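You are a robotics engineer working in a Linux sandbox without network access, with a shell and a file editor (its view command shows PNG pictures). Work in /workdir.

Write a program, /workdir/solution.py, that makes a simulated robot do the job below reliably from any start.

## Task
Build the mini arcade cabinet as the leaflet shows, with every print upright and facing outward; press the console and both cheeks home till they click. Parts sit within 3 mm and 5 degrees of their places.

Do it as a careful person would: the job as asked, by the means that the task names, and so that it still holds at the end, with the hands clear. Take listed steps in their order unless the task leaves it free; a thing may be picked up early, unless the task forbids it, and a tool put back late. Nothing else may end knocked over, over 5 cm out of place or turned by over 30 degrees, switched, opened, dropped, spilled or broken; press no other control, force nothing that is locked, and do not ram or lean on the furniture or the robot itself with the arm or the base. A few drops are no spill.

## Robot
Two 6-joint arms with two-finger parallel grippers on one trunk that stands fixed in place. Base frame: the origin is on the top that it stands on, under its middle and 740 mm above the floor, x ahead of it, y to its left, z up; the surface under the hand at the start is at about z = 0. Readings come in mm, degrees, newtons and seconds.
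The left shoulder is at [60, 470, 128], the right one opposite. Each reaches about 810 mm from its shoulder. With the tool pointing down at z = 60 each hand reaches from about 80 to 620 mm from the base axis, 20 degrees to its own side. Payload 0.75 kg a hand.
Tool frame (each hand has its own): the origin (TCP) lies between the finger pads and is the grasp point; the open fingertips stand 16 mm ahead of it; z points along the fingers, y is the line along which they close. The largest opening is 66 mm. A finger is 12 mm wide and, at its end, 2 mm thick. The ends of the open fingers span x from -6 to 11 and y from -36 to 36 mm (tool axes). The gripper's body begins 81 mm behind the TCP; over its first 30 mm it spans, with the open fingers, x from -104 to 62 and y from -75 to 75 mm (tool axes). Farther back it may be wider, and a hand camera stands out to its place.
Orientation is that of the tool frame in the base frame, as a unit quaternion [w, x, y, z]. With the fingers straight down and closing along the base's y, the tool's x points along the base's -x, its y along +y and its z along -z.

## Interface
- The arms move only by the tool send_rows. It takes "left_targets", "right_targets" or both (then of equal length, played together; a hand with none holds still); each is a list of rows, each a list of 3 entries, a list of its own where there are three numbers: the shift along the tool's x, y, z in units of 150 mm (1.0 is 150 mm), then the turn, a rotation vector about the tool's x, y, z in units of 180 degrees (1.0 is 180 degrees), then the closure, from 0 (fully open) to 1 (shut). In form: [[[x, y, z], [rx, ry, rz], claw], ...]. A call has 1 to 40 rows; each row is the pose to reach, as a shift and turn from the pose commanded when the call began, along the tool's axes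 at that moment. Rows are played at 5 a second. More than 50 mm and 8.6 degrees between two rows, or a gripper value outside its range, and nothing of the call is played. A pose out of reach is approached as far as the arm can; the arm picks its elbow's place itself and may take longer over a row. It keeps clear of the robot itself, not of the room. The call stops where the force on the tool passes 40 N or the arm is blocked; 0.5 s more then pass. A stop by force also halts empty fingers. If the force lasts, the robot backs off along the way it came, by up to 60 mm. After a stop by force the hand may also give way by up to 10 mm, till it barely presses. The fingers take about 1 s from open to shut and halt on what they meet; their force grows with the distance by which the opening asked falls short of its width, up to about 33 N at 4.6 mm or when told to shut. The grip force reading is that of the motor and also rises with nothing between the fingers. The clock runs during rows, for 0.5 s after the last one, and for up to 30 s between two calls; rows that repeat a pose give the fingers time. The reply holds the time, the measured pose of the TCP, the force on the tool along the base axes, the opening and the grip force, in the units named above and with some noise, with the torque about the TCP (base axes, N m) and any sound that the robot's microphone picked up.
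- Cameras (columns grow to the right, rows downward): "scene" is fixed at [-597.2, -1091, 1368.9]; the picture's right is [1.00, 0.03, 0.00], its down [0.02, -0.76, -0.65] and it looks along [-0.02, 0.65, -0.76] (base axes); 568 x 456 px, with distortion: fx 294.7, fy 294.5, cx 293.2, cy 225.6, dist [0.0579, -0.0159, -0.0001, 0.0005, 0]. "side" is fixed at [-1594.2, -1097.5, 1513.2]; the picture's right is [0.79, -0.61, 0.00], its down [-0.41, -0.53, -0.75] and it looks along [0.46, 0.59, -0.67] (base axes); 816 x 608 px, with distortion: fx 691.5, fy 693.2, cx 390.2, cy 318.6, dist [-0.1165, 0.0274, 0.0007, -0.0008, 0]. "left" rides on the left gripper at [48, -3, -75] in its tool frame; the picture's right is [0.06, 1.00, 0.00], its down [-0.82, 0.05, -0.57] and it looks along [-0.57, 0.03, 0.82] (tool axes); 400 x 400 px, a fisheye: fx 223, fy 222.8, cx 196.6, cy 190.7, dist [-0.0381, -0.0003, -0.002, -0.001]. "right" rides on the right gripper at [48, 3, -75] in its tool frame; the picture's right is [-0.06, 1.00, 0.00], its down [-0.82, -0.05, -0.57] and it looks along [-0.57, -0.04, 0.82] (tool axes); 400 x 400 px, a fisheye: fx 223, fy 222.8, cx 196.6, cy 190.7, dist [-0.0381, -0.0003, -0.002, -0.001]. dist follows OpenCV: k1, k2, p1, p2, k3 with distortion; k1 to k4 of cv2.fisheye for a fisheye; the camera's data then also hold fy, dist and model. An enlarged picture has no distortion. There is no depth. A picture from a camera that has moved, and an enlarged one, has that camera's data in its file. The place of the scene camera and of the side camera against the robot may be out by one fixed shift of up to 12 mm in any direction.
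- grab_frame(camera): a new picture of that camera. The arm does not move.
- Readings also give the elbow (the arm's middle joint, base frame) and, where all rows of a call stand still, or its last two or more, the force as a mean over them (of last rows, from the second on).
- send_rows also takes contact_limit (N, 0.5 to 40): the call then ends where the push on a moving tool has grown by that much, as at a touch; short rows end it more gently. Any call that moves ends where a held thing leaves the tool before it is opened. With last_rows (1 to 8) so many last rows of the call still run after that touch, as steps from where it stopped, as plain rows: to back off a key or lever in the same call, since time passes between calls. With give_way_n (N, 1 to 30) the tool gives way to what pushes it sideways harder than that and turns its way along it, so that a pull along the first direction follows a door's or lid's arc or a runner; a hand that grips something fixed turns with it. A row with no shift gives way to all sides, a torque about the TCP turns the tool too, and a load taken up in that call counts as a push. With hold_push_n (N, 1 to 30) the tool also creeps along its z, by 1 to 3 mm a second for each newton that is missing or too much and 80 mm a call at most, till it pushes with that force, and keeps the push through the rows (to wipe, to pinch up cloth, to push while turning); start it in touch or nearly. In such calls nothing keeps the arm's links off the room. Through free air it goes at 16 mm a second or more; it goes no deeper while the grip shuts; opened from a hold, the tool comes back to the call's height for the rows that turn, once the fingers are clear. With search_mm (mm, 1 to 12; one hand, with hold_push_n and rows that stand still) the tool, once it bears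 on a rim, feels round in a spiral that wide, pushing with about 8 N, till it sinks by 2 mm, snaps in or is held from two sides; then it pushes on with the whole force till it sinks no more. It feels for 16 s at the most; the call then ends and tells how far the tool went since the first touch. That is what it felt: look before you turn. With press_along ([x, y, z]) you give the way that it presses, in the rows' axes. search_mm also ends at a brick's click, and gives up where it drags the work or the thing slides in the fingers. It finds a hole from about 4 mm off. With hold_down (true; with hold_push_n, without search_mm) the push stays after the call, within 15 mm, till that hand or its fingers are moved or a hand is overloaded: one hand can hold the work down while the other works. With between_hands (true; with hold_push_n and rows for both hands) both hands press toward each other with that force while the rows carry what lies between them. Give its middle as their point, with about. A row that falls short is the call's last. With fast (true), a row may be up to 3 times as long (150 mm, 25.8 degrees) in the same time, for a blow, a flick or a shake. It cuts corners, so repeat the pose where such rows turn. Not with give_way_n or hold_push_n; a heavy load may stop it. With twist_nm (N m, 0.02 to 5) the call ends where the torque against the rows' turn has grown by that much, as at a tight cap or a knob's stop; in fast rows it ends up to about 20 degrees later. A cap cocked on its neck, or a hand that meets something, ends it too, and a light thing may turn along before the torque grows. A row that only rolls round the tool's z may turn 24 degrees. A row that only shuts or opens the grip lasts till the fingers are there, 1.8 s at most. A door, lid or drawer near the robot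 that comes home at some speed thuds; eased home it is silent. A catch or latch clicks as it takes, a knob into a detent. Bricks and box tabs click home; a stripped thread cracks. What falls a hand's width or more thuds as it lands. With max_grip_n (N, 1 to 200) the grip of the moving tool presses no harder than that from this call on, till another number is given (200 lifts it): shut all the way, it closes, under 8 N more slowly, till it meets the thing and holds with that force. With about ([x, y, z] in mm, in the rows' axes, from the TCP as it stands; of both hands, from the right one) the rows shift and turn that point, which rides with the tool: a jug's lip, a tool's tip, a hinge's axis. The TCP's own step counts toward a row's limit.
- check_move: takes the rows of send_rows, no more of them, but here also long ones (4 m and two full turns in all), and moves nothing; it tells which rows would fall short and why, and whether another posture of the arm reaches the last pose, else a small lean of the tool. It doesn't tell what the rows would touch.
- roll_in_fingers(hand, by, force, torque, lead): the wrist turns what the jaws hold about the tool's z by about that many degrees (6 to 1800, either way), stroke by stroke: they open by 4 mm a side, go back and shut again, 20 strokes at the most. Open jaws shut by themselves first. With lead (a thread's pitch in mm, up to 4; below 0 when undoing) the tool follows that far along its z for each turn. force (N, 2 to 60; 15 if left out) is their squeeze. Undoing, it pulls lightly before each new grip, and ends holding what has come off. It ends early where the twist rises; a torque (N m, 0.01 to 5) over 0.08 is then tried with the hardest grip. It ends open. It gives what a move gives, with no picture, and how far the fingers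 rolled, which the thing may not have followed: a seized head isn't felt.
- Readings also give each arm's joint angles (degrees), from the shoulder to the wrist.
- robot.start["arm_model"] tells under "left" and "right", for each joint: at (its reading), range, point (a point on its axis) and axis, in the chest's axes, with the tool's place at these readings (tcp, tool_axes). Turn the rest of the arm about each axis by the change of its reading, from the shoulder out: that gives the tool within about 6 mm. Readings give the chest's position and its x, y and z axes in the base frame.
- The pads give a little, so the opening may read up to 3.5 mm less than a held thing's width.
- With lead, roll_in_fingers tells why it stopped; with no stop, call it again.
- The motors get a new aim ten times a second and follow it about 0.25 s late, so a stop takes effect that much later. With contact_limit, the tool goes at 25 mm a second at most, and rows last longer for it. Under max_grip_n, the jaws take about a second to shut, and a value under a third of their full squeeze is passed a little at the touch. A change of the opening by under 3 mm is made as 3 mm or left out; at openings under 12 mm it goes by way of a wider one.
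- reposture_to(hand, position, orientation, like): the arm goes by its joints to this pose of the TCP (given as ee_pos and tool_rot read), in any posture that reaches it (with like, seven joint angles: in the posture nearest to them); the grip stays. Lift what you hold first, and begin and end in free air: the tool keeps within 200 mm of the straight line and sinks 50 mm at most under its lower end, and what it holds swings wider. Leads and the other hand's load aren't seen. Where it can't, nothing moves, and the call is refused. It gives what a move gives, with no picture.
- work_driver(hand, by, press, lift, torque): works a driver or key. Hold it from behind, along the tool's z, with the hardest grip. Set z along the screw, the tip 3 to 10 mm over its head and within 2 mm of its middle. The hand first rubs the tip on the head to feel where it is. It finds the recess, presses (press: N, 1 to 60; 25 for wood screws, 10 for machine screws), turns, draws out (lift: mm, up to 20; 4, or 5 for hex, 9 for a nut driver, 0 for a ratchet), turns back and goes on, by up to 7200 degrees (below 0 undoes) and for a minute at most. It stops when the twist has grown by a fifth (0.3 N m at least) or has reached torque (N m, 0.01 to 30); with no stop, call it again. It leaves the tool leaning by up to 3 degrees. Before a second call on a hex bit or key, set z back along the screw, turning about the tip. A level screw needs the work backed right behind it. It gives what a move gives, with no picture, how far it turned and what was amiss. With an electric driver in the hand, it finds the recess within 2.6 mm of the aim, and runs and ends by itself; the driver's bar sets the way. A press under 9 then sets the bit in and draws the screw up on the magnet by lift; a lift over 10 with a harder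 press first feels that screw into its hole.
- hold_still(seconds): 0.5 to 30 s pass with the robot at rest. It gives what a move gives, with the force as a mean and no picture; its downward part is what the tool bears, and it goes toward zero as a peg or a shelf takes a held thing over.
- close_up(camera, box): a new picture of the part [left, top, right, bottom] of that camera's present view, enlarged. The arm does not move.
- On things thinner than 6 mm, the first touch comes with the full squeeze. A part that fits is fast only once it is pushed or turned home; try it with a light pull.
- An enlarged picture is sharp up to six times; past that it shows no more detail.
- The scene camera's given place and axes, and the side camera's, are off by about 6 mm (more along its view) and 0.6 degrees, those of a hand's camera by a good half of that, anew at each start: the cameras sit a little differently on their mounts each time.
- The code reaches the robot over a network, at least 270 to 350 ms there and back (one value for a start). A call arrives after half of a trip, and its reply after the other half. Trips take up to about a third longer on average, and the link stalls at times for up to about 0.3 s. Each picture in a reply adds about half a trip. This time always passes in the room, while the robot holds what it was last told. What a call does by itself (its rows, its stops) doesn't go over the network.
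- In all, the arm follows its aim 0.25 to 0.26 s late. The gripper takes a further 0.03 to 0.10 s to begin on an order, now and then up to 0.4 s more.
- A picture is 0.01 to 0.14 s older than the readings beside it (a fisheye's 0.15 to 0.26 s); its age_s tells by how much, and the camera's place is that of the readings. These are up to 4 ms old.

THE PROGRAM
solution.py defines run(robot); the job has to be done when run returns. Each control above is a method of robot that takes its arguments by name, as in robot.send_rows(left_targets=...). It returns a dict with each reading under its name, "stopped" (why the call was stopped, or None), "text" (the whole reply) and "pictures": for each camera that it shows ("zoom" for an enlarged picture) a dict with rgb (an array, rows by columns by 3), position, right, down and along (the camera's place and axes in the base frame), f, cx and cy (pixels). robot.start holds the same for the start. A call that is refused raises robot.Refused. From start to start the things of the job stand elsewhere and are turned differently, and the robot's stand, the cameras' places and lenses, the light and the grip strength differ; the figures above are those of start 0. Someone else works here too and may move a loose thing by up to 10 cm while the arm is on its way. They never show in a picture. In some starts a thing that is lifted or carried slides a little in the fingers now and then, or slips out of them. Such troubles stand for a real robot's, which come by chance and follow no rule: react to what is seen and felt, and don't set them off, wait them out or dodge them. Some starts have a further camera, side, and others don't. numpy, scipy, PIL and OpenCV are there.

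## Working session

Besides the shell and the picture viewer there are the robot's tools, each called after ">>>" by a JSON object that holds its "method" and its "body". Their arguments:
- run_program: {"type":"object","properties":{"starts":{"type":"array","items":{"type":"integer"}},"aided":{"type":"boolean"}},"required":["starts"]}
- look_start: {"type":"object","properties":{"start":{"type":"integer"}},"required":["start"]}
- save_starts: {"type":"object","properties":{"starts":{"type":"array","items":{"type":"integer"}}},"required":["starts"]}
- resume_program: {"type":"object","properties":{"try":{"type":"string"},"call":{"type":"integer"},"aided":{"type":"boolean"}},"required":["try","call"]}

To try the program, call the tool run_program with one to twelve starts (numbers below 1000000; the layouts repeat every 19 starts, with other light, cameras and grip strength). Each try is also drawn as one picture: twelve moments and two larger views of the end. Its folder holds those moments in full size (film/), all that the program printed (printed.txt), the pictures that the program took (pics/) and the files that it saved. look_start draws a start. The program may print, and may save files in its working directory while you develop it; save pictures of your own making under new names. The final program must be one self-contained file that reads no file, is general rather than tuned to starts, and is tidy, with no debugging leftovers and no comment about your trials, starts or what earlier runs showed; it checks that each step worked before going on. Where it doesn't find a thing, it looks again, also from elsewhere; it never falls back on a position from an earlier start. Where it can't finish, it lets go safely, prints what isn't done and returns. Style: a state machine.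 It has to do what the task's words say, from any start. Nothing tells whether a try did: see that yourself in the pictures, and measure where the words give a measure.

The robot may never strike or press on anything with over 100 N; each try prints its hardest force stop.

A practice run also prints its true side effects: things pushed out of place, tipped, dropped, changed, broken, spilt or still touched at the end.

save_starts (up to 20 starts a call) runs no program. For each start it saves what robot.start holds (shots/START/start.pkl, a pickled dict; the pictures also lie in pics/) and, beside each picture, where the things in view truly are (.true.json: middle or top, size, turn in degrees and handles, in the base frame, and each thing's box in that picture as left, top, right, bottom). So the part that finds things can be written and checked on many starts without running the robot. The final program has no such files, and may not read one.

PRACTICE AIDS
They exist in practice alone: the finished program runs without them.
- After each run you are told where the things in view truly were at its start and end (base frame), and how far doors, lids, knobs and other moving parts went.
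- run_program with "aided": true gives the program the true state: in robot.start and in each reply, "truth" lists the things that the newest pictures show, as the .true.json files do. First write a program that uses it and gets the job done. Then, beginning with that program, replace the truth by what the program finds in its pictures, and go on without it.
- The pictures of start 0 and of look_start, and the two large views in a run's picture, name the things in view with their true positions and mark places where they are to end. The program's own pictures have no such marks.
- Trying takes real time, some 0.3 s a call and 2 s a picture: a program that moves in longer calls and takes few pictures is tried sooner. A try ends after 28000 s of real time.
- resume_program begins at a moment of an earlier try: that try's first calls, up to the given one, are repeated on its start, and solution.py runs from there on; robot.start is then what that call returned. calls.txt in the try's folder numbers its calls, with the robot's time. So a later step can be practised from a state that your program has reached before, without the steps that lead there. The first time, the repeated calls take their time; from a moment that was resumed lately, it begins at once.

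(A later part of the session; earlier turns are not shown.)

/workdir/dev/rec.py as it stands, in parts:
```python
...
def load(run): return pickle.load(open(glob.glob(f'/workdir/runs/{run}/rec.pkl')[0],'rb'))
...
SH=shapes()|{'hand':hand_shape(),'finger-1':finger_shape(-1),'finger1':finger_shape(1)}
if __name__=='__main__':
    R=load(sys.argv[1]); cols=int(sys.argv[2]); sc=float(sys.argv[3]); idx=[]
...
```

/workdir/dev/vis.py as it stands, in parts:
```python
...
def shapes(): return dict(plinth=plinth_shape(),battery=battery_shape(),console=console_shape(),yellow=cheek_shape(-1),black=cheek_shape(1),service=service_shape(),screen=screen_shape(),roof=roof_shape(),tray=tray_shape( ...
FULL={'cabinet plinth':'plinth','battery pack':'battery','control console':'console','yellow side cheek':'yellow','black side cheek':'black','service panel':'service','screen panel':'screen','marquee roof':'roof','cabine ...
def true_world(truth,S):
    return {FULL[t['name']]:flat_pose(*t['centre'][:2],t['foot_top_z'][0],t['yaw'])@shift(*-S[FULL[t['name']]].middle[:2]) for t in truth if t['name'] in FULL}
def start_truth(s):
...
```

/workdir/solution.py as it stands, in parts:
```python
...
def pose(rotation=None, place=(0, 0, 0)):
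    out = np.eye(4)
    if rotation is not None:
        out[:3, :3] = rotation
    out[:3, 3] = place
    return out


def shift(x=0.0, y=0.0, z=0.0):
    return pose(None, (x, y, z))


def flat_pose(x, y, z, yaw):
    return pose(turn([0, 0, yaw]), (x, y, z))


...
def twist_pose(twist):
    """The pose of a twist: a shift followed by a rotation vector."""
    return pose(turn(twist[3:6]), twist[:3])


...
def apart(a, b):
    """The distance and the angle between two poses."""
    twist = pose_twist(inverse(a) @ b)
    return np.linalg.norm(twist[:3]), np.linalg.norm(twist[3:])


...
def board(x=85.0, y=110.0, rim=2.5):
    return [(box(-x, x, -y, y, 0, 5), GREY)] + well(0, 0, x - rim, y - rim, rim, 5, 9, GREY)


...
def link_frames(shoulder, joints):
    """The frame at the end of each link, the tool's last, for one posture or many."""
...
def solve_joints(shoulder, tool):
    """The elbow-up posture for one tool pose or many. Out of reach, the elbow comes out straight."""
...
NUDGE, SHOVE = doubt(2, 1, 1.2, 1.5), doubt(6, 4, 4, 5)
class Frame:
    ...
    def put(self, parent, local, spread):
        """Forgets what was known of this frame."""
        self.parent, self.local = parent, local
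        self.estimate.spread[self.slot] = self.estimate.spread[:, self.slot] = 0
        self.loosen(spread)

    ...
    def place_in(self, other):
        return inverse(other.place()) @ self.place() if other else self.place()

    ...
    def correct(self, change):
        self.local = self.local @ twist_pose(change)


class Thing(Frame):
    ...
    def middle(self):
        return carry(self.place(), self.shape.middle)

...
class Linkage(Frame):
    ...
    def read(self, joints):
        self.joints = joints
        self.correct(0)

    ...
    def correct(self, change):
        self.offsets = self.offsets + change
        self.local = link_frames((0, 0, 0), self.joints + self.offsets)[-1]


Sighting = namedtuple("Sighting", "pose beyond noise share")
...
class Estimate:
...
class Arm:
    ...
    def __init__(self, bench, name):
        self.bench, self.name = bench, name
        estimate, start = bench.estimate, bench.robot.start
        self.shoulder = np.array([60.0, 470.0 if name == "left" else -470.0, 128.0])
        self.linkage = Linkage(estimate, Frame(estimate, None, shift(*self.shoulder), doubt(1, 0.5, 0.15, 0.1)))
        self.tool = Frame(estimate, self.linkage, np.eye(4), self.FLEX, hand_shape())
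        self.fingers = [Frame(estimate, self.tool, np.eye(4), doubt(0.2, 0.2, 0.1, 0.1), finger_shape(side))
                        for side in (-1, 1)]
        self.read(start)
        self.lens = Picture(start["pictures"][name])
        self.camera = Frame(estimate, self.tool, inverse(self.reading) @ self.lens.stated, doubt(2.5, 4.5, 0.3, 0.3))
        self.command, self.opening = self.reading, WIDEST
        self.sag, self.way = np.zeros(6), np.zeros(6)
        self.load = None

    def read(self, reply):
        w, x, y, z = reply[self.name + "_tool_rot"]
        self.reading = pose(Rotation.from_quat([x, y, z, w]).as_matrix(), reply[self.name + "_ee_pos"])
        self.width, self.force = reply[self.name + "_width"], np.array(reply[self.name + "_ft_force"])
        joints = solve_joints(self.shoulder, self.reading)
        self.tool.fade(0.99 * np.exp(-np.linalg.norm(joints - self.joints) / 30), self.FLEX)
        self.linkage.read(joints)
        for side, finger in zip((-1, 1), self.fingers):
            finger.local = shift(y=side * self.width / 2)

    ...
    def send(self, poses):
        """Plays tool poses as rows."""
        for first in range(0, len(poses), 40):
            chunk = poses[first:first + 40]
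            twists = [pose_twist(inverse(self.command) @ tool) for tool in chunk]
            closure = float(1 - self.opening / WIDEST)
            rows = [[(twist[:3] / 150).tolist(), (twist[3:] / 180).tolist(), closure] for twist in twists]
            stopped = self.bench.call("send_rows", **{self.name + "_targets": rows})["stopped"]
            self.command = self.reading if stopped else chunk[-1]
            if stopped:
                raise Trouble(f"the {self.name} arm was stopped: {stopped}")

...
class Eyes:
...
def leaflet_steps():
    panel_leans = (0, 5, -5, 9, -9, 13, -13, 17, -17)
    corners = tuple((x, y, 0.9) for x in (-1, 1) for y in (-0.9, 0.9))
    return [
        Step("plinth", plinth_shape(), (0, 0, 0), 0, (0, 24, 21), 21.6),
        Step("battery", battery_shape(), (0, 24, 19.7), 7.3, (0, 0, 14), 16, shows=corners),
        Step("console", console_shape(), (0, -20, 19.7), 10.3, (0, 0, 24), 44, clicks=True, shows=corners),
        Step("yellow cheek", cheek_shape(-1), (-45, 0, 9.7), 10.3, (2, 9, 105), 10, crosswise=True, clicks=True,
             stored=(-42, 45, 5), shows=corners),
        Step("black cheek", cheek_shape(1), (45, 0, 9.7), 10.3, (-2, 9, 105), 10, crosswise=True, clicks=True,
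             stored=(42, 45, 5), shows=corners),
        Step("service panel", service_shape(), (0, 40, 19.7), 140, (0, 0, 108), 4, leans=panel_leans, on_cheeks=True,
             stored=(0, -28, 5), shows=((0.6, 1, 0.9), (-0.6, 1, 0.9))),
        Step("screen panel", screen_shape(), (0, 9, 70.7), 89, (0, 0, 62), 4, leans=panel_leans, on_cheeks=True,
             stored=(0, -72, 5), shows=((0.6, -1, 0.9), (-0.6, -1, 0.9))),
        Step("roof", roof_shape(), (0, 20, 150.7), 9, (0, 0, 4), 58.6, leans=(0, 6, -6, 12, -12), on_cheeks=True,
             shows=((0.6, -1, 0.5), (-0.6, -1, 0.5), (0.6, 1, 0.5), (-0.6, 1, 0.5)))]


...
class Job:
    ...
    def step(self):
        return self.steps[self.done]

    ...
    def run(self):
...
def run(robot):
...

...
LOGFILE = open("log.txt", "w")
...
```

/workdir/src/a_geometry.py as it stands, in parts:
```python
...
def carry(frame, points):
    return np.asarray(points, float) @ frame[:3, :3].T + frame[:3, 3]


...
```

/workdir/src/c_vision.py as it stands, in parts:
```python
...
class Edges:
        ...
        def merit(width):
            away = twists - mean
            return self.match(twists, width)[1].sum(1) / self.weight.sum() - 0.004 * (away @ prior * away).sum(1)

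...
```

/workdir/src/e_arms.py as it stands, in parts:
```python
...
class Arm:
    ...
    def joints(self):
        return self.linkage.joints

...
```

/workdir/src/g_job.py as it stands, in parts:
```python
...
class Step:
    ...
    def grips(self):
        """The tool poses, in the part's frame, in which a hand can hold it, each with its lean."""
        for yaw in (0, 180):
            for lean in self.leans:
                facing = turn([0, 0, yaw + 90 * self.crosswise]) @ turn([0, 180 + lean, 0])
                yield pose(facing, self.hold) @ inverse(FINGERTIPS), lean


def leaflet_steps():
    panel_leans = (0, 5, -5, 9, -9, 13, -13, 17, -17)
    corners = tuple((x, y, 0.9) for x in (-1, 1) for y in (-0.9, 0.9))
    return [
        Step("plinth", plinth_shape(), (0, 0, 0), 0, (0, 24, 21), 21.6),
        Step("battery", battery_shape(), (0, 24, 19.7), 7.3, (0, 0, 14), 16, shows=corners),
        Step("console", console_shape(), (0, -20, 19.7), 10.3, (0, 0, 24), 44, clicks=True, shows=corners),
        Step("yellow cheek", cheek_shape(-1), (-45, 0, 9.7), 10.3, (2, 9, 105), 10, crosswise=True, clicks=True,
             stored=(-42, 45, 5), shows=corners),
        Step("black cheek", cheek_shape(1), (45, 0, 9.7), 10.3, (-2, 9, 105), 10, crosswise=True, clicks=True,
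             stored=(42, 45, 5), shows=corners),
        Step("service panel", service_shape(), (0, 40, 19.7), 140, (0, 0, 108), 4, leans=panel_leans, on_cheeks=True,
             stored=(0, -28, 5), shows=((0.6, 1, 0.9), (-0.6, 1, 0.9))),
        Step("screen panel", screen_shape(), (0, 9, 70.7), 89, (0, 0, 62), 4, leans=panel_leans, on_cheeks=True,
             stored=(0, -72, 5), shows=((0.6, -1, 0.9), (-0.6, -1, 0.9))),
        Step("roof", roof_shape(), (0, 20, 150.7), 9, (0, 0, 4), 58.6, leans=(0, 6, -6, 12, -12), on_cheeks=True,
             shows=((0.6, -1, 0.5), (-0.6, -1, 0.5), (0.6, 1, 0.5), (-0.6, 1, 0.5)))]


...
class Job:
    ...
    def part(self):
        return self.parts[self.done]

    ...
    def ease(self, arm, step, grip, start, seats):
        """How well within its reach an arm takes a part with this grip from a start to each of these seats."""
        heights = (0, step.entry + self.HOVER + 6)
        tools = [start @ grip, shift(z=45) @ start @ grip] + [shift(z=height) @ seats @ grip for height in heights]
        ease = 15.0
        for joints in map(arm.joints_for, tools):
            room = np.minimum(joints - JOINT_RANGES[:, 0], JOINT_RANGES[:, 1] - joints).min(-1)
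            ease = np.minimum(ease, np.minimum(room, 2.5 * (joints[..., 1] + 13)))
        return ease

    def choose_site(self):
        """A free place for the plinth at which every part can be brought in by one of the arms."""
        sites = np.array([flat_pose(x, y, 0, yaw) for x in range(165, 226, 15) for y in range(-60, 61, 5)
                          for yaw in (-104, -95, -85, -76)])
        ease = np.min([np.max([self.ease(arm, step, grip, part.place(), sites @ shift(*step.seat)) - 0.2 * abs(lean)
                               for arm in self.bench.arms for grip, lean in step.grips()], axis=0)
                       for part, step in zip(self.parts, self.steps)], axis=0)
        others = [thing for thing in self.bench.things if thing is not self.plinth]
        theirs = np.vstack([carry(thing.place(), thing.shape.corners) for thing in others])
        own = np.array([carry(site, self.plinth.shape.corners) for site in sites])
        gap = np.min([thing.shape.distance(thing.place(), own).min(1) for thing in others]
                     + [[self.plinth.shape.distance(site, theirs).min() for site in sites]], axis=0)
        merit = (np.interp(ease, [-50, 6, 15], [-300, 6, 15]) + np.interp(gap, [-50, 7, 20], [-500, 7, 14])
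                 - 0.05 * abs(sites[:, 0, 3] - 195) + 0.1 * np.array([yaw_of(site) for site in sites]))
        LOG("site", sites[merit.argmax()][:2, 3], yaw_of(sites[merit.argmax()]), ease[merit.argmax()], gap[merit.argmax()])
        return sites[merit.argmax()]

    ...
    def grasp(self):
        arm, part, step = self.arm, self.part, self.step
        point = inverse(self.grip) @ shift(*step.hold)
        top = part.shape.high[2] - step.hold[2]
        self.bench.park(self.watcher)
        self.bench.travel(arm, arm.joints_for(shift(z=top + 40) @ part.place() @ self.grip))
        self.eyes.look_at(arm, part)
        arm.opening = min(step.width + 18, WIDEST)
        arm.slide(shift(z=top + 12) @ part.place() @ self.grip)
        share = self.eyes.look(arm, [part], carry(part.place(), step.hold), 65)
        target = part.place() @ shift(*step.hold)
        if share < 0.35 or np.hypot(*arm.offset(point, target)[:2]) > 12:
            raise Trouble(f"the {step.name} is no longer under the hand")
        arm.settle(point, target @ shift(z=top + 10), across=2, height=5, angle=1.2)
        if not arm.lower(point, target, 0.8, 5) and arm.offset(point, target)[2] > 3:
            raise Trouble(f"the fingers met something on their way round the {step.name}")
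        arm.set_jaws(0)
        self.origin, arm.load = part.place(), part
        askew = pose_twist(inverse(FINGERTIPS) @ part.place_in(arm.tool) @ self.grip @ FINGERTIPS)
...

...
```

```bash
        LOG("gripped", step.name, arm.width, self.bench.reply[arm.name + "_grip_force"], askew)
        part.put(arm.tool, FINGERTIPS @ twist_pose(askew * [1, 0, 1, 1, 1, 0]) @ inverse(self.grip @ FINGERTIPS), 0)
        self.allow_slip()
        return self.carry_over

    def carry_over(self):
        """Lifts the part and brings it over its seat."""
        arm, step = self.arm, self.step
        self.rise(arm, 20 if self.part is self.plinth else 35)
        self.allow_slip()
        self.eyes.look_at(arm, self.part)
        LOG("lifted", pose_twist(self.grip @ self.part.local))
        if self.part is self.plinth:
            arm.move(arm.joints_for(self.goal(20) @ self.grip), stride=12)
            self.allow_slip()
            self.eyes.look_at(arm, self.part)
            return self.seat
        heights = step.entry + self.HOVER + np.array([35, 25, 15, 6, 0])
        self.bench.travel(arm, self.posture(next((h for h in heights if within_range(self.posture(h), 3)), heights[-1])))
        return self.align

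    def align(self):
        """Looks at the part and its seat with both cameras, and lines them up."""
        bench, arm, step = self.bench, self.arm, self.step
        self.allow_slip()
        self.watch(arm, step.entry + 10, 90)
        arm.slide(self.goal(step.entry + self.HOVER) @ inverse(self.part.local))
        foot = step.shape.corners[step.shape.corners[:, 2] < 0.1]
        scene = [(frame.shape, frame.place()) for frame in [*bench.things, arm.tool, *arm.fingers]]
        toward = np.array(step.shows) @ self.goal()[:3, :3].T + bench.rng.normal(size=3) * 0.4 * bool(self.setbacks)
        bench.travel(self.watcher, bench.viewpoint(self.watcher, carry(self.goal(step.entry + 3), foot), toward, 185,
                                                   [arm.joints, self.posture(0)], scene))
        self.allow_slip()
        own, host = self.watch(self.watcher, step.entry + 0.6 * step.shape.half[2], 75 + 0.5 * step.shape.half[2])
        if host < SEEN:
            raise Trouble("the cabinet is not where it was")
        arm.settle(self.part.local, self.goal(step.entry + 12), across=2, height=3, angle=0.7)
        self.watch(self.watcher, step.entry + 10, 70)
        return self.enter

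    def feel_in(self, goal):
        """Sways the part while it rests lightly on a rim. Returns whether it then sank."""
        sunk = 0.0
        for x, y in ((1.3, 0), (-1.3, 0), (0, 2), (0, -2), (2.6, 0), (-2.6, 0), (0, 0)):
            for _ in range(3):
                sunk += self.arm.steer(self.part.local, goal @ shift(x, y), 0.1)
                if sunk > 2.5:
                    return True
        return False

    def enter(self):
        """Eases the part into the mouth of its seat and checks by eye that it is in."""
        arm, step = self.arm, self.step
        mouth = self.goal(step.entry)
        self.bench.clicks = 0
        if not arm.lower(self.part.local, mouth, -5, 1.3) and self.feel_in(mouth):
            arm.lower(self.part.local, mouth, -5, 1.3)
        self.allow_slip()
        self.plinth.loosen(doubt(0.7, 0, 0, 0.4))
        self.watch(self.watcher, step.entry + 10, 70)
        if self.offset(step.entry)[2] > -3:
            raise Trouble(f"the {step.name} stands on the rim of its seat")
        return self.seat

    def seat(self):
        """Slides the part down till it bears, and presses it home if it is one that clicks."""
        arm, step, goal = self.arm, self.step, self.goal()
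        for _ in range(3):
            if arm.lower(self.part.local, goal, 4, 5):
                arm.lower(self.part.local, goal, -8, 1.5)
            if self.offset()[2] < 3 or not self.feel_in(goal):
                break
        self.check_hold()
        if self.offset()[2] > 3:
            raise Trouble(f"the {step.name} sticks {self.offset()[2]:.0f} mm above its seat")
        if step.clicks:
            arm.press(FINGERTIPS, lambda: self.bench.clicks)
            if not self.bench.clicks:
                raise Trouble(f"the {step.name} did not click")
        return self.release

    def let_go(self):
        arm, part, step = self.arm, self.part, self.step
        part.put(None, part.place(), NUDGE)
        arm.load = None
        arm.send([shift(z=3) @ arm.command])
        arm.set_jaws(step.width + 10)
        self.rise(arm, part.shape.high[2] - step.hold[2] + 30)
        arm.set_jaws(WIDEST)

    def release(self):
        self.let_go()
        return self.check

    def check(self):
        """Measures the part that was let go against its seat."""
        part, step = self.part, self.step
        self.plinth.put(None, level(self.plinth.place()), doubt(2, 0.3, 0.1, 1.5))
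        if part is self.plinth:
            if self.eyes.look_at(self.arm, part) < SURE or max(apart(part.place(), self.site)) > 8:
                raise Trouble("the plinth does not stand where it was set down")
        else:
            part.put(self.plinth, inverse(self.plinth.place()) @ self.goal(), doubt(1, 1.5, 1, 1))
            shares = [self.watch(arm, max(step.entry - 20, 25), 90)[0] for arm in (self.watcher, self.arm)]
            distance, angle = apart(part.place(), self.goal())
            LOG("placed", step.name, self.offset(), pose_twist(inverse(shift(*step.seat)) @ part.local), np.array(shares) * 100)
            if max(shares) < SEEN or distance > 2.5 or angle > 3:
                raise Trouble(f"the {step.name} is not seen in its seat")
            part.put(self.plinth, shift(*step.seat), doubt(0.3, 0.2, 0.25, 0.25))
        self.done, self.setbacks, self.arm = self.done + 1, 0, None
        return self.find if self.done < len(self.steps) else self.finish

    def recover(self):
        """Gets the working hand clear after a setback and picks the state from which to try again."""
        arm = self.arm
        if self.bench.unknown_height:
            return self.survey
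        if arm is None:
            return self.find
        if self.holding():
            self.rise(arm, max(self.HOVER + 6 - self.offset(self.step.entry)[2], 2))
            return self.align
        if arm.load:
            self.part.put(None, level(self.part.place(), 3), SHOVE)
            arm.load = None
            arm.set_jaws(self.step.width + 10)
        self.rise(arm, 50)
        arm.set_jaws(WIDEST)
        return self.find

    def finish(self):
        """Puts back what is still held, takes the hands clear and tells what is not done."""
        for arm in self.bench.arms:
            with suppress(Trouble, self.bench.robot.Refused):
                self.bench.park(arm)
        left = [step.name for step in self.steps[self.done:]]
        print("Not done: " + ", ".join(left) if left else "The cabinet is built.")


def run(robot):
    Job(robot).run()
E
python - <<'E'
s=open('/workdir/src/a_geometry.py').read()
s=s.replace('from collections import namedtuple\n','import re\nfrom collections import namedtuple\nfrom contextlib import suppress\nfrom dataclasses import dataclass\n')
open('/workdir/src/a_geometry.py','w').write(s)
s=open('/workdir/src/d_estimate.py').read()
s=s.replace('''def within_range(joints):
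    return ((joints > JOINT_RANGES[:, 0]) & (joints < JOINT_RANGES[:, 1])).all(-1)''','''def within_range(joints, margin=0.0):
    return ((joints > JOINT_RANGES[:, 0] + margin) & (joints < JOINT_RANGES[:, 1] - margin)).all(-1)''')
open('/workdir/src/d_estimate.py','w').write(s)
import pickle
S=pickle.load(open('/workdir/shots/0/start.pkl','rb')); print(S['arm_model']['left']['range'],S['arm_model']['left']['at'])
E
cat > dev/post.py <<'E'

import pickle, time, traceback, os
np.set_printoptions(suppress=True, precision=1, linewidth=200, floatmode="fixed")
DEV = dict(rec=[], calls=0)
def LOG(*a): print(*[f"{x:.1f}" if isinstance(x, float) else np.array(x) if isinstance(x, tuple) else x for x in a], file=LOGFILE, flush=True)
LOGFILE = open("log.txt", "w")
def RECORD(arm, picture, out):
    camera, frames = arm.camera, list(out)
    nm = lambda f: getattr(f, "name", "").split(" ")[0] or ("hand" if len(f.shape.solids) == 4 else "finger%d" % np.sign(f.shape.middle[1]))
    rest = [f for f in camera.estimate.frames if f.shape and f not in frames]
    LOG("  pic", len(DEV["rec"]), arm.name[0], " ".join(f"{nm(f)}:{(x.share or 0):.2f}({apart(f.place_in(camera), x.pose)[0]:.1f},{apart(f.place_in(camera), x.pose)[1]:.1f})" for f, x in out.items()))
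    DEV["rec"].append(dict(jpg=cv2.imencode(".png", picture.rgb.astype(np.uint8))[1], lens={k: v for k, v in vars(picture).items() if k not in ("rgb", "smooth")}, up=camera.place()[2, :3], n=len(frames), cam=camera.place(),
        prior=[f.place_in(camera) for f in frames], scene=[(nm(f), out[f].pose) for f in frames] + [(nm(f), f.place_in(camera)) for f in rest], shares=[out[f].share or 0 for f in frames]))
_call = Bench.call
def call(self, control, **kw):
    r = _call(self, control, **kw)
    extra = [l for l in r["text"].split("\n") if not l.startswith(("time", "left_", "right_", "chest", "left joints", "right joints", "stops so far")) and not (control == "hold_still" and "heard" not in l)]
    if extra: LOG("   !!", r["time"], extra)
    return r
Bench.call = call
main = run
def run(robot):
    try: main(robot)
    except Exception: print(traceback.format_exc()[-700:])
    finally:
        pickle.dump(DEV["rec"], open("rec.pkl", "wb")); LOG("cpu", time.process_time())
E
cat > build.sh <<'E'
#!/bin/sh
# dev build: ./build.sh ; final build: ./build.sh final
cd /workdir
if [ "$1" = final ]; then cat src/*.py | grep -v '^ *\(LOG\|RECORD\)(' > solution.py; else cat src/*.py dev/post.py > solution.py; fi
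python -c "compile(open('solution.py').read(),'s','exec')"
E
chmod +x build.sh; ./build.sh; wc -l solution.py
```

```text
[[-175.0, 175.0], [-104.0, 70.0], [0.0, 0.0], [2.0, 178.0], [-175.0, 175.0], [-105.0, 126.0], [-175.0, 175.0]] [49.92, 4.6, 0.0, 78.57, -0.05, 97.73, 49.62]
1702 solution.py
```

```bash
cd /workdir && export OMP_NUM_THREADS=1 OPENBLAS_NUM_THREADS=1 && cat > dev/mock.py <<'E'
"""Kinematic stand-in for planning tests: perfect sightings, no physics."""
import sys,pickle,json,glob,time,io,contextlib,os
os.chdir('/tmp')
src=open('/workdir/solution.py').read(); exec(compile(src,'/workdir/solution.py','exec'))
SHO=dict(left=np.array([60,470,128.]),right=np.array([60,-470,128.]))
FULL={'cabinet plinth':'plinth','battery pack':'battery','control console':'console','yellow side cheek':'yellow cheek','black side cheek':'black cheek','service panel':'service panel','screen panel':'screen panel','marquee roof':'roof','cabinet parts tray':'tray','panel rack':'rack','mini cabinet leaflet':'leaflet'}
class Mock:
    class Refused(Exception): pass
    def __init__(s,n):
        s.start=pickle.load(open(f'/workdir/shots/{n}/start.pkl','rb')); s.truth={FULL[t['name']]:t for f in glob.glob(f'/workdir/shots/{n}/pics/*.true.json') for t in json.load(open(f))['things'] if t['name'] in FULL}
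        s.T={h:pose(Rotation.from_quat(np.roll(s.start[h+'_tool_rot'],-1)).as_matrix(),s.start[h+'_ee_pos']) for h in('left','right')}; s.w=dict(left=66,right=66); s.t=0; s.pics=0; s.calls=0; s.q={h:solve_joints(SHO[h],T) for h,T in s.T.items()}; s.elbow=0
    def reply(s):
        r=dict(s.start,stopped=None,text='',time=float(s.t)); s.calls+=1
        for h in s.T: T=link_frames(SHO[h],s.q[h])[-1]; r[h+'_ee_pos']=T[:3,3].tolist(); r[h+'_tool_rot']=np.roll(Rotation.from_matrix(T[:3,:3]).as_quat(),1).tolist(); r[h+'_width']=s.w[h]
        r['text']='time heard: snap'; return r
    def send_rows(s,**k):
        for h in s.T:
            rows=k.get(h+'_targets')
            if rows:
                last=T0=s.T[h]; assert len(rows)<=40
                for a,b,c in rows:
                    T=T0@twist_pose(np.r_[np.array(a)*150,np.array(b)*180]); d=apart(last,T); assert d[0]<50 and d[1]<8.6,d; last=T
                    c_=solve_joints(SHO[h],T); s.q[h]=np.clip(s.q[h],c_-Arm.PLAY*.5,c_+Arm.PLAY*.5); s.elbow=max(s.elbow,link_frames(SHO[h],c_)[1][1,3])
                s.T[h]=T; s.w[h]=max(66*(1-c),s.job.step.width if s.job.done<8 else 0); s.t+=.2*len(rows)+.9
        return s.reply()
    def reposture_to(s,**k): return s.reply()
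    def hold_still(s,**k): return s.reply()
    def close_up(s,camera,box): s.pics+=1; return dict(pictures=dict(zoom=s.start['pictures'][camera]))
    def grab_frame(s,camera): s.pics+=1; return s.start
    def place(s,thing): t=s.truth[thing.name]; return flat_pose(*t['centre'][:2],t['foot_top_z'][0],t['yaw'])@shift(*-thing.shape.middle[:2]*(thing.name!='leaflet'))
Arm.PLAY=Arm.PLAY*0
Estimate.measure=lambda self,camera,picture,frames,slack=None:{f:Sighting(f.place_in(camera),np.zeros(6),np.eye(6)*.05,.9) for f in frames}
def search(picture,camera,group,others,around,reach): return [(1,m.place([t for t in m.job.bench.things if t.shape is group[0][0]][0]))]
def RECORD(*a): pass
_lb=Eyes.locate_board
def lb(self,arm,board): _lb(self,arm,board); board.put(None,m.place(board),NUDGE)
Eyes.locate_board=lb
if __name__=='__main__':
  for n in map(int,sys.argv[1:]):
    m=Mock(n%19); t=time.time(); out=LOGFILE=io.StringIO()
    with contextlib.redirect_stdout(out):
        try:
            m.job=Job(m)
            if n>=19:
                for a in m.job.bench.arms: a.linkage.correct(np.random.default_rng(n+len(a.name)).normal(size=6)*[.5,.6,.6,2.2,1,2.2])
            m.job.run(); res=f'done {m.job.done}'
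        except Exception: res=traceback.format_exc()[-600:]
    L=out.getvalue(); open(f'/tmp/mock{n}.txt','w').write(L); print(n,res,round(m.t),m.pics,m.calls,round(time.time()-t),round(m.elbow),[l for l in L.split('\n') if l.startswith(('site','In the'))][:3],flush=True)
E
python dev/mock.py 5; grep -v "steer\|settle\|off\|identify\|recogn" /tmp/mock5.txt | cut -c1-120 | head -150
```

```text
5 Traceback (most recent call last):
  File "/workdir/dev/mock.py", line 46, in <module>
    m.job.run(); res=f'done {m.job.done}'
    ~~~~~~~~~^^
  File "/workdir/solution.py", line 1377, in run
    state = state()
  File "/workdir/solution.py", line 1528, in grasp
    if share < 0.35 or np.hypot(*arm.offset(point, target)[:2]) > 12:
       ^^^^^^^^^^^^
TypeError: '<' not supported between instances of 'list' and 'float'
 59 26 31 5 477 ['site [165.0  15.0] -76.0 12.2 21.3']
STATE survey 0 0.0
  view left 90 72 1.0 27 210 4.3 1.3
  way left 2 [10.0 10.0] [-61.8  22.5  60.4 -12.8  88.0 -27.8]
found plinth [236.0   5.0  -0.0] 18.0
  view left 90 84 1.0 27 210 14.6 10.7
found rack [200.0 200.0   0.0] -90.0
  view left 90 72 1.0 27 210 6.1 1.3
  view left 135 45 1.0 27 270 9.9 0.3
  view left 165 45 1.0 27 240 11.5 4.4
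found leaflet [ 470.0 -120.0    0.0] -90.0
  view left 30 45 1.0 27 270 18.2 4.0
  way left 1 [10.0 10.0] [-28.3  -0.5  83.6  -0.0  96.9   1.7]
  view right 270 72 1.0 27 300 6.8 1.3
  view right 330 45 1.0 27 270 12.8 4.0
  view right 225 45 1.0 27 270 17.8 0.3
  way right 1 [10.0 10.0] [ 81.8  16.2 100.7 -36.0  37.7  57.3]
  view right 255 84 1.0 27 330 19.1 11.0
found battery [ 204.0 -260.1    4.9] -90.0
  view right 255 84 1.0 27 330 11.4 11.0
found console [ 272.0 -260.1    4.9] -90.0
  view right 255 84 1.0 27 330 11.4 11.0
found roof [ 134.0 -260.1    4.8] -90.0
  view right 255 84 1.0 27 330 11.4 11.0
found tray [ 200.0 -260.0   -0.0] -90.0
STATE find 0 48.5
  view left 120 58 1.0 27 270 15.4 9.4
site [165.0  15.0] -76.0 12.2 21.3
  option left 0 49.3 15.0 [13.6 21.3 13.6] [-86.7 -86.7   1.9]
  option right 0 48.0 15.0 [13.5 21.3 13.5] [ 53.0  53.0 151.2]
  option right 0 48.5 15.0 [13.5 21.3 13.5] [-126.4 -126.4  -28.5]
STATE grasp 0 54.3
```

```bash
cd /workdir && export OMP_NUM_THREADS=1 OPENBLAS_NUM_THREADS=1 && python - <<'E'
s=open('src/g_job.py').read()
s=s.replace("carry(part.place(), step.hold), 65)\n","carry(part.place(), step.hold), 65)[0]\n").replace("np.interp(ease, [-50, 6, 15], [-300, 6, 15])","np.interp(ease, [-50, 6, 14], [-300, 6, 9])").replace("0.05 * abs(sites[:, 0, 3] - 195)","0.1 * abs(sites[:, 0, 3] - 195)").replace("[-500, 7, 14]","[-500, 7, 11]")
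open('src/g_job.py','w').write(s)
E
./build.sh; (python dev/mock.py 0 1 2 3 4 5 6 7 8 9 & python dev/mock.py 10 11 12 13 14 15 16 17 18; wait) | cut -c1-250
```

```text
0 done 8 683 99 450 14 511 ['site [195.0   5.0] -76.0 10.1 22.7']
10 done 8 688 99 454 14 500 ['site [195.0  -5.0] -76.0 7.8 16.8']
1 done 8 682 99 450 14 505 ['site [195.0   0.0] -76.0 7.7 21.4']
11 done 8 674 99 447 14 514 ['site [195.0  15.0] -76.0 6.8 30.5']
12 done 1 112 37 67 8 477 ['site [195.0 -20.0] -76.0 -6.0 44.6', "In the state 'find': neither hand can take the battery to its place", "In the state 'find': neither hand can take the battery to its place"]
2 done 8 689 99 452 14 526 ['site [165.0  60.0] -85.0 0.9 62.1']
13 done 8 691 99 450 14 517 ['site [195.0   0.0] -76.0 7.5 19.1']
3 done 8 675 99 448 15 504 ['site [195.0  10.0] -76.0 12.3 19.9']
14 done 8 694 99 450 15 502 ['site [195.0  25.0] -76.0 11.7 19.0']
4 done 8 682 99 452 15 516 ['site [195.0  40.0] -76.0 9.0 27.7']
15 done 8 683 99 450 15 513 ['site [195.0  60.0] -76.0 7.9 26.2']
5 done 8 685 99 450 15 512 ['site [195.0   5.0] -76.0 10.0 31.3']
16 done 8 682 99 451 15 510 ['site [195.0   0.0] -76.0 11.0 18.9']
6 done 8 687 99 450 15 515 ['site [195.0   5.0] -76.0 8.7 33.5']
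17 done 8 689 99 450 16 512 ['site [195.0   5.0] -76.0 10.0 31.3']
7 done 8 700 99 453 15 518 ['site [195.0   0.0] -76.0 6.9 21.2']
18 done 8 701 99 453 15 518 ['site [195.0  55.0] -76.0 7.0 23.5']
8 done 8 698 99 452 16 506 ['site [195.0  20.0] -76.0 9.3 25.6']
9 done 8 696 99 452 16 508 ['site [195.0   5.0] -76.0 10.1 17.5']
```

```bash
cd /workdir && export OMP_NUM_THREADS=1 OPENBLAS_NUM_THREADS=1 && python - <<'E'
s=open('src/g_job.py').read()
s=s.replace("np.minimum(room, 2.5 * (joints[..., 1] + 13)))","np.minimum(room, np.interp(joints[..., 1], [-30, -11, -7], [1, 5, 15])))")
a=s.index("        ease = np.min([np.max("); b=s.index("        others = [thing for")
s=s[:a]+'''        ease = [np.max([self.ease(arm, step, grip, part.place(), sites @ shift(*step.seat)) - 0.1 * abs(lean)
                        for arm in self.bench.arms for grip, lean in step.grips()], axis=0)
                for part, step in zip(self.parts, self.steps)]
'''+s[b:]
s=s.replace("np.interp(ease, [-50, 6, 14], [-300, 6, 9])","np.interp(ease, [-50, 1, 7, 14], [-500, 0, 12, 16]).sum(0)").replace("ease[merit.argmax()], gap","np.array(ease)[:, merit.argmax()], gap").replace("(0, 0, 108)","(0, 0, 98)")
open('src/g_job.py','w').write(s)
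E
./build.sh; (python dev/mock.py 19 21 23 29 31 34 & python dev/mock.py 35 37 40 48 50 27; wait) | cut -c1-250
```

```text
35 done 8 691 99 452 15 498 ['site [195.0   5.0] -85.0 [15.0 15.0 15.0 15.0 13.7 13.3 14.1 15.0] 20.8']
19 done 8 685 99 450 15 512 ['site [195.0   5.0] -76.0 [15.0 15.0 15.0 15.0 13.9 12.8 14.5 15.0] 22.7']
37 done 8 700 99 456 15 519 ['site [180.0  50.0] -76.0 [15.0 15.0 15.0 15.0 15.0  8.8 11.8 13.8] 28.8']
21 done 8 688 99 454 15 536 ['site [195.0  40.0] -76.0 [15.0 15.0 15.0  4.9 15.0  4.5  7.8 13.8] 36.5']
40 done 8 704 99 456 15 536 ['site [195.0  40.0] -76.0 [15.0 15.0 15.0  4.9 15.0  4.5  7.6 13.8] 36.5']
23 done 8 680 99 451 15 519 ['site [195.0  30.0] -76.0 [15.0 15.0 15.0 15.0 15.0  9.4 15.0 14.4] 37.7']
48 done 8 692 99 455 14 488 ['site [195.0   0.0] -76.0 [15.0 15.0 15.0 15.0 11.0 13.3 14.1 15.0] 11.9']
29 done 8 675 99 454 15 485 ['site [195.0   0.0] -76.0 [15.0 15.0 15.0 15.0 10.6 13.3 14.1 15.0] 11.9']
50 done 8 664 99 448 14 500 ['site [195.0   5.0] -76.0 [15.0  4.5 15.0 15.0 13.1 13.7 14.2 15.0] 19.7']
31 done 8 685 99 449 15 503 ['site [195.0   5.0] -76.0 [15.0  4.1 15.0 15.0 13.2 13.7 14.3 15.0] 19.7']
27 done 8 702 99 452 15 507 ['site [195.0  20.0] -76.0 [15.0 13.0 14.5 15.0 15.0 14.0 14.5  9.7] 25.6']
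34 done 8 676 99 452 14 514 ['site [180.0  60.0] -76.0 [15.0 15.0 15.0 15.0 15.0 12.1 13.3 12.6] 26.2']
```

```bash
cd /workdir && ls && cat build.sh && wc -l src/*.py
```

```text
build.sh
dev
mont.py
pics
runs
shots
solution.py
src
start0
v
#!/bin/sh
# dev build: ./build.sh ; final build: ./build.sh final
cd /workdir
if [ "$1" = final ]; then cat src/*.py | grep -v '^ *\(LOG\|RECORD\)(' > solution.py; else cat src/*.py dev/post.py > solution.py; fi
python -c "compile(open('solution.py').read(),'s','exec')"
   99 src/a_geometry.py
  219 src/b_shapes.py
  300 src/c_vision.py
  213 src/d_estimate.py
  190 src/e_arms.py
  270 src/f_bench.py
  385 src/g_job.py
 1676 total
```

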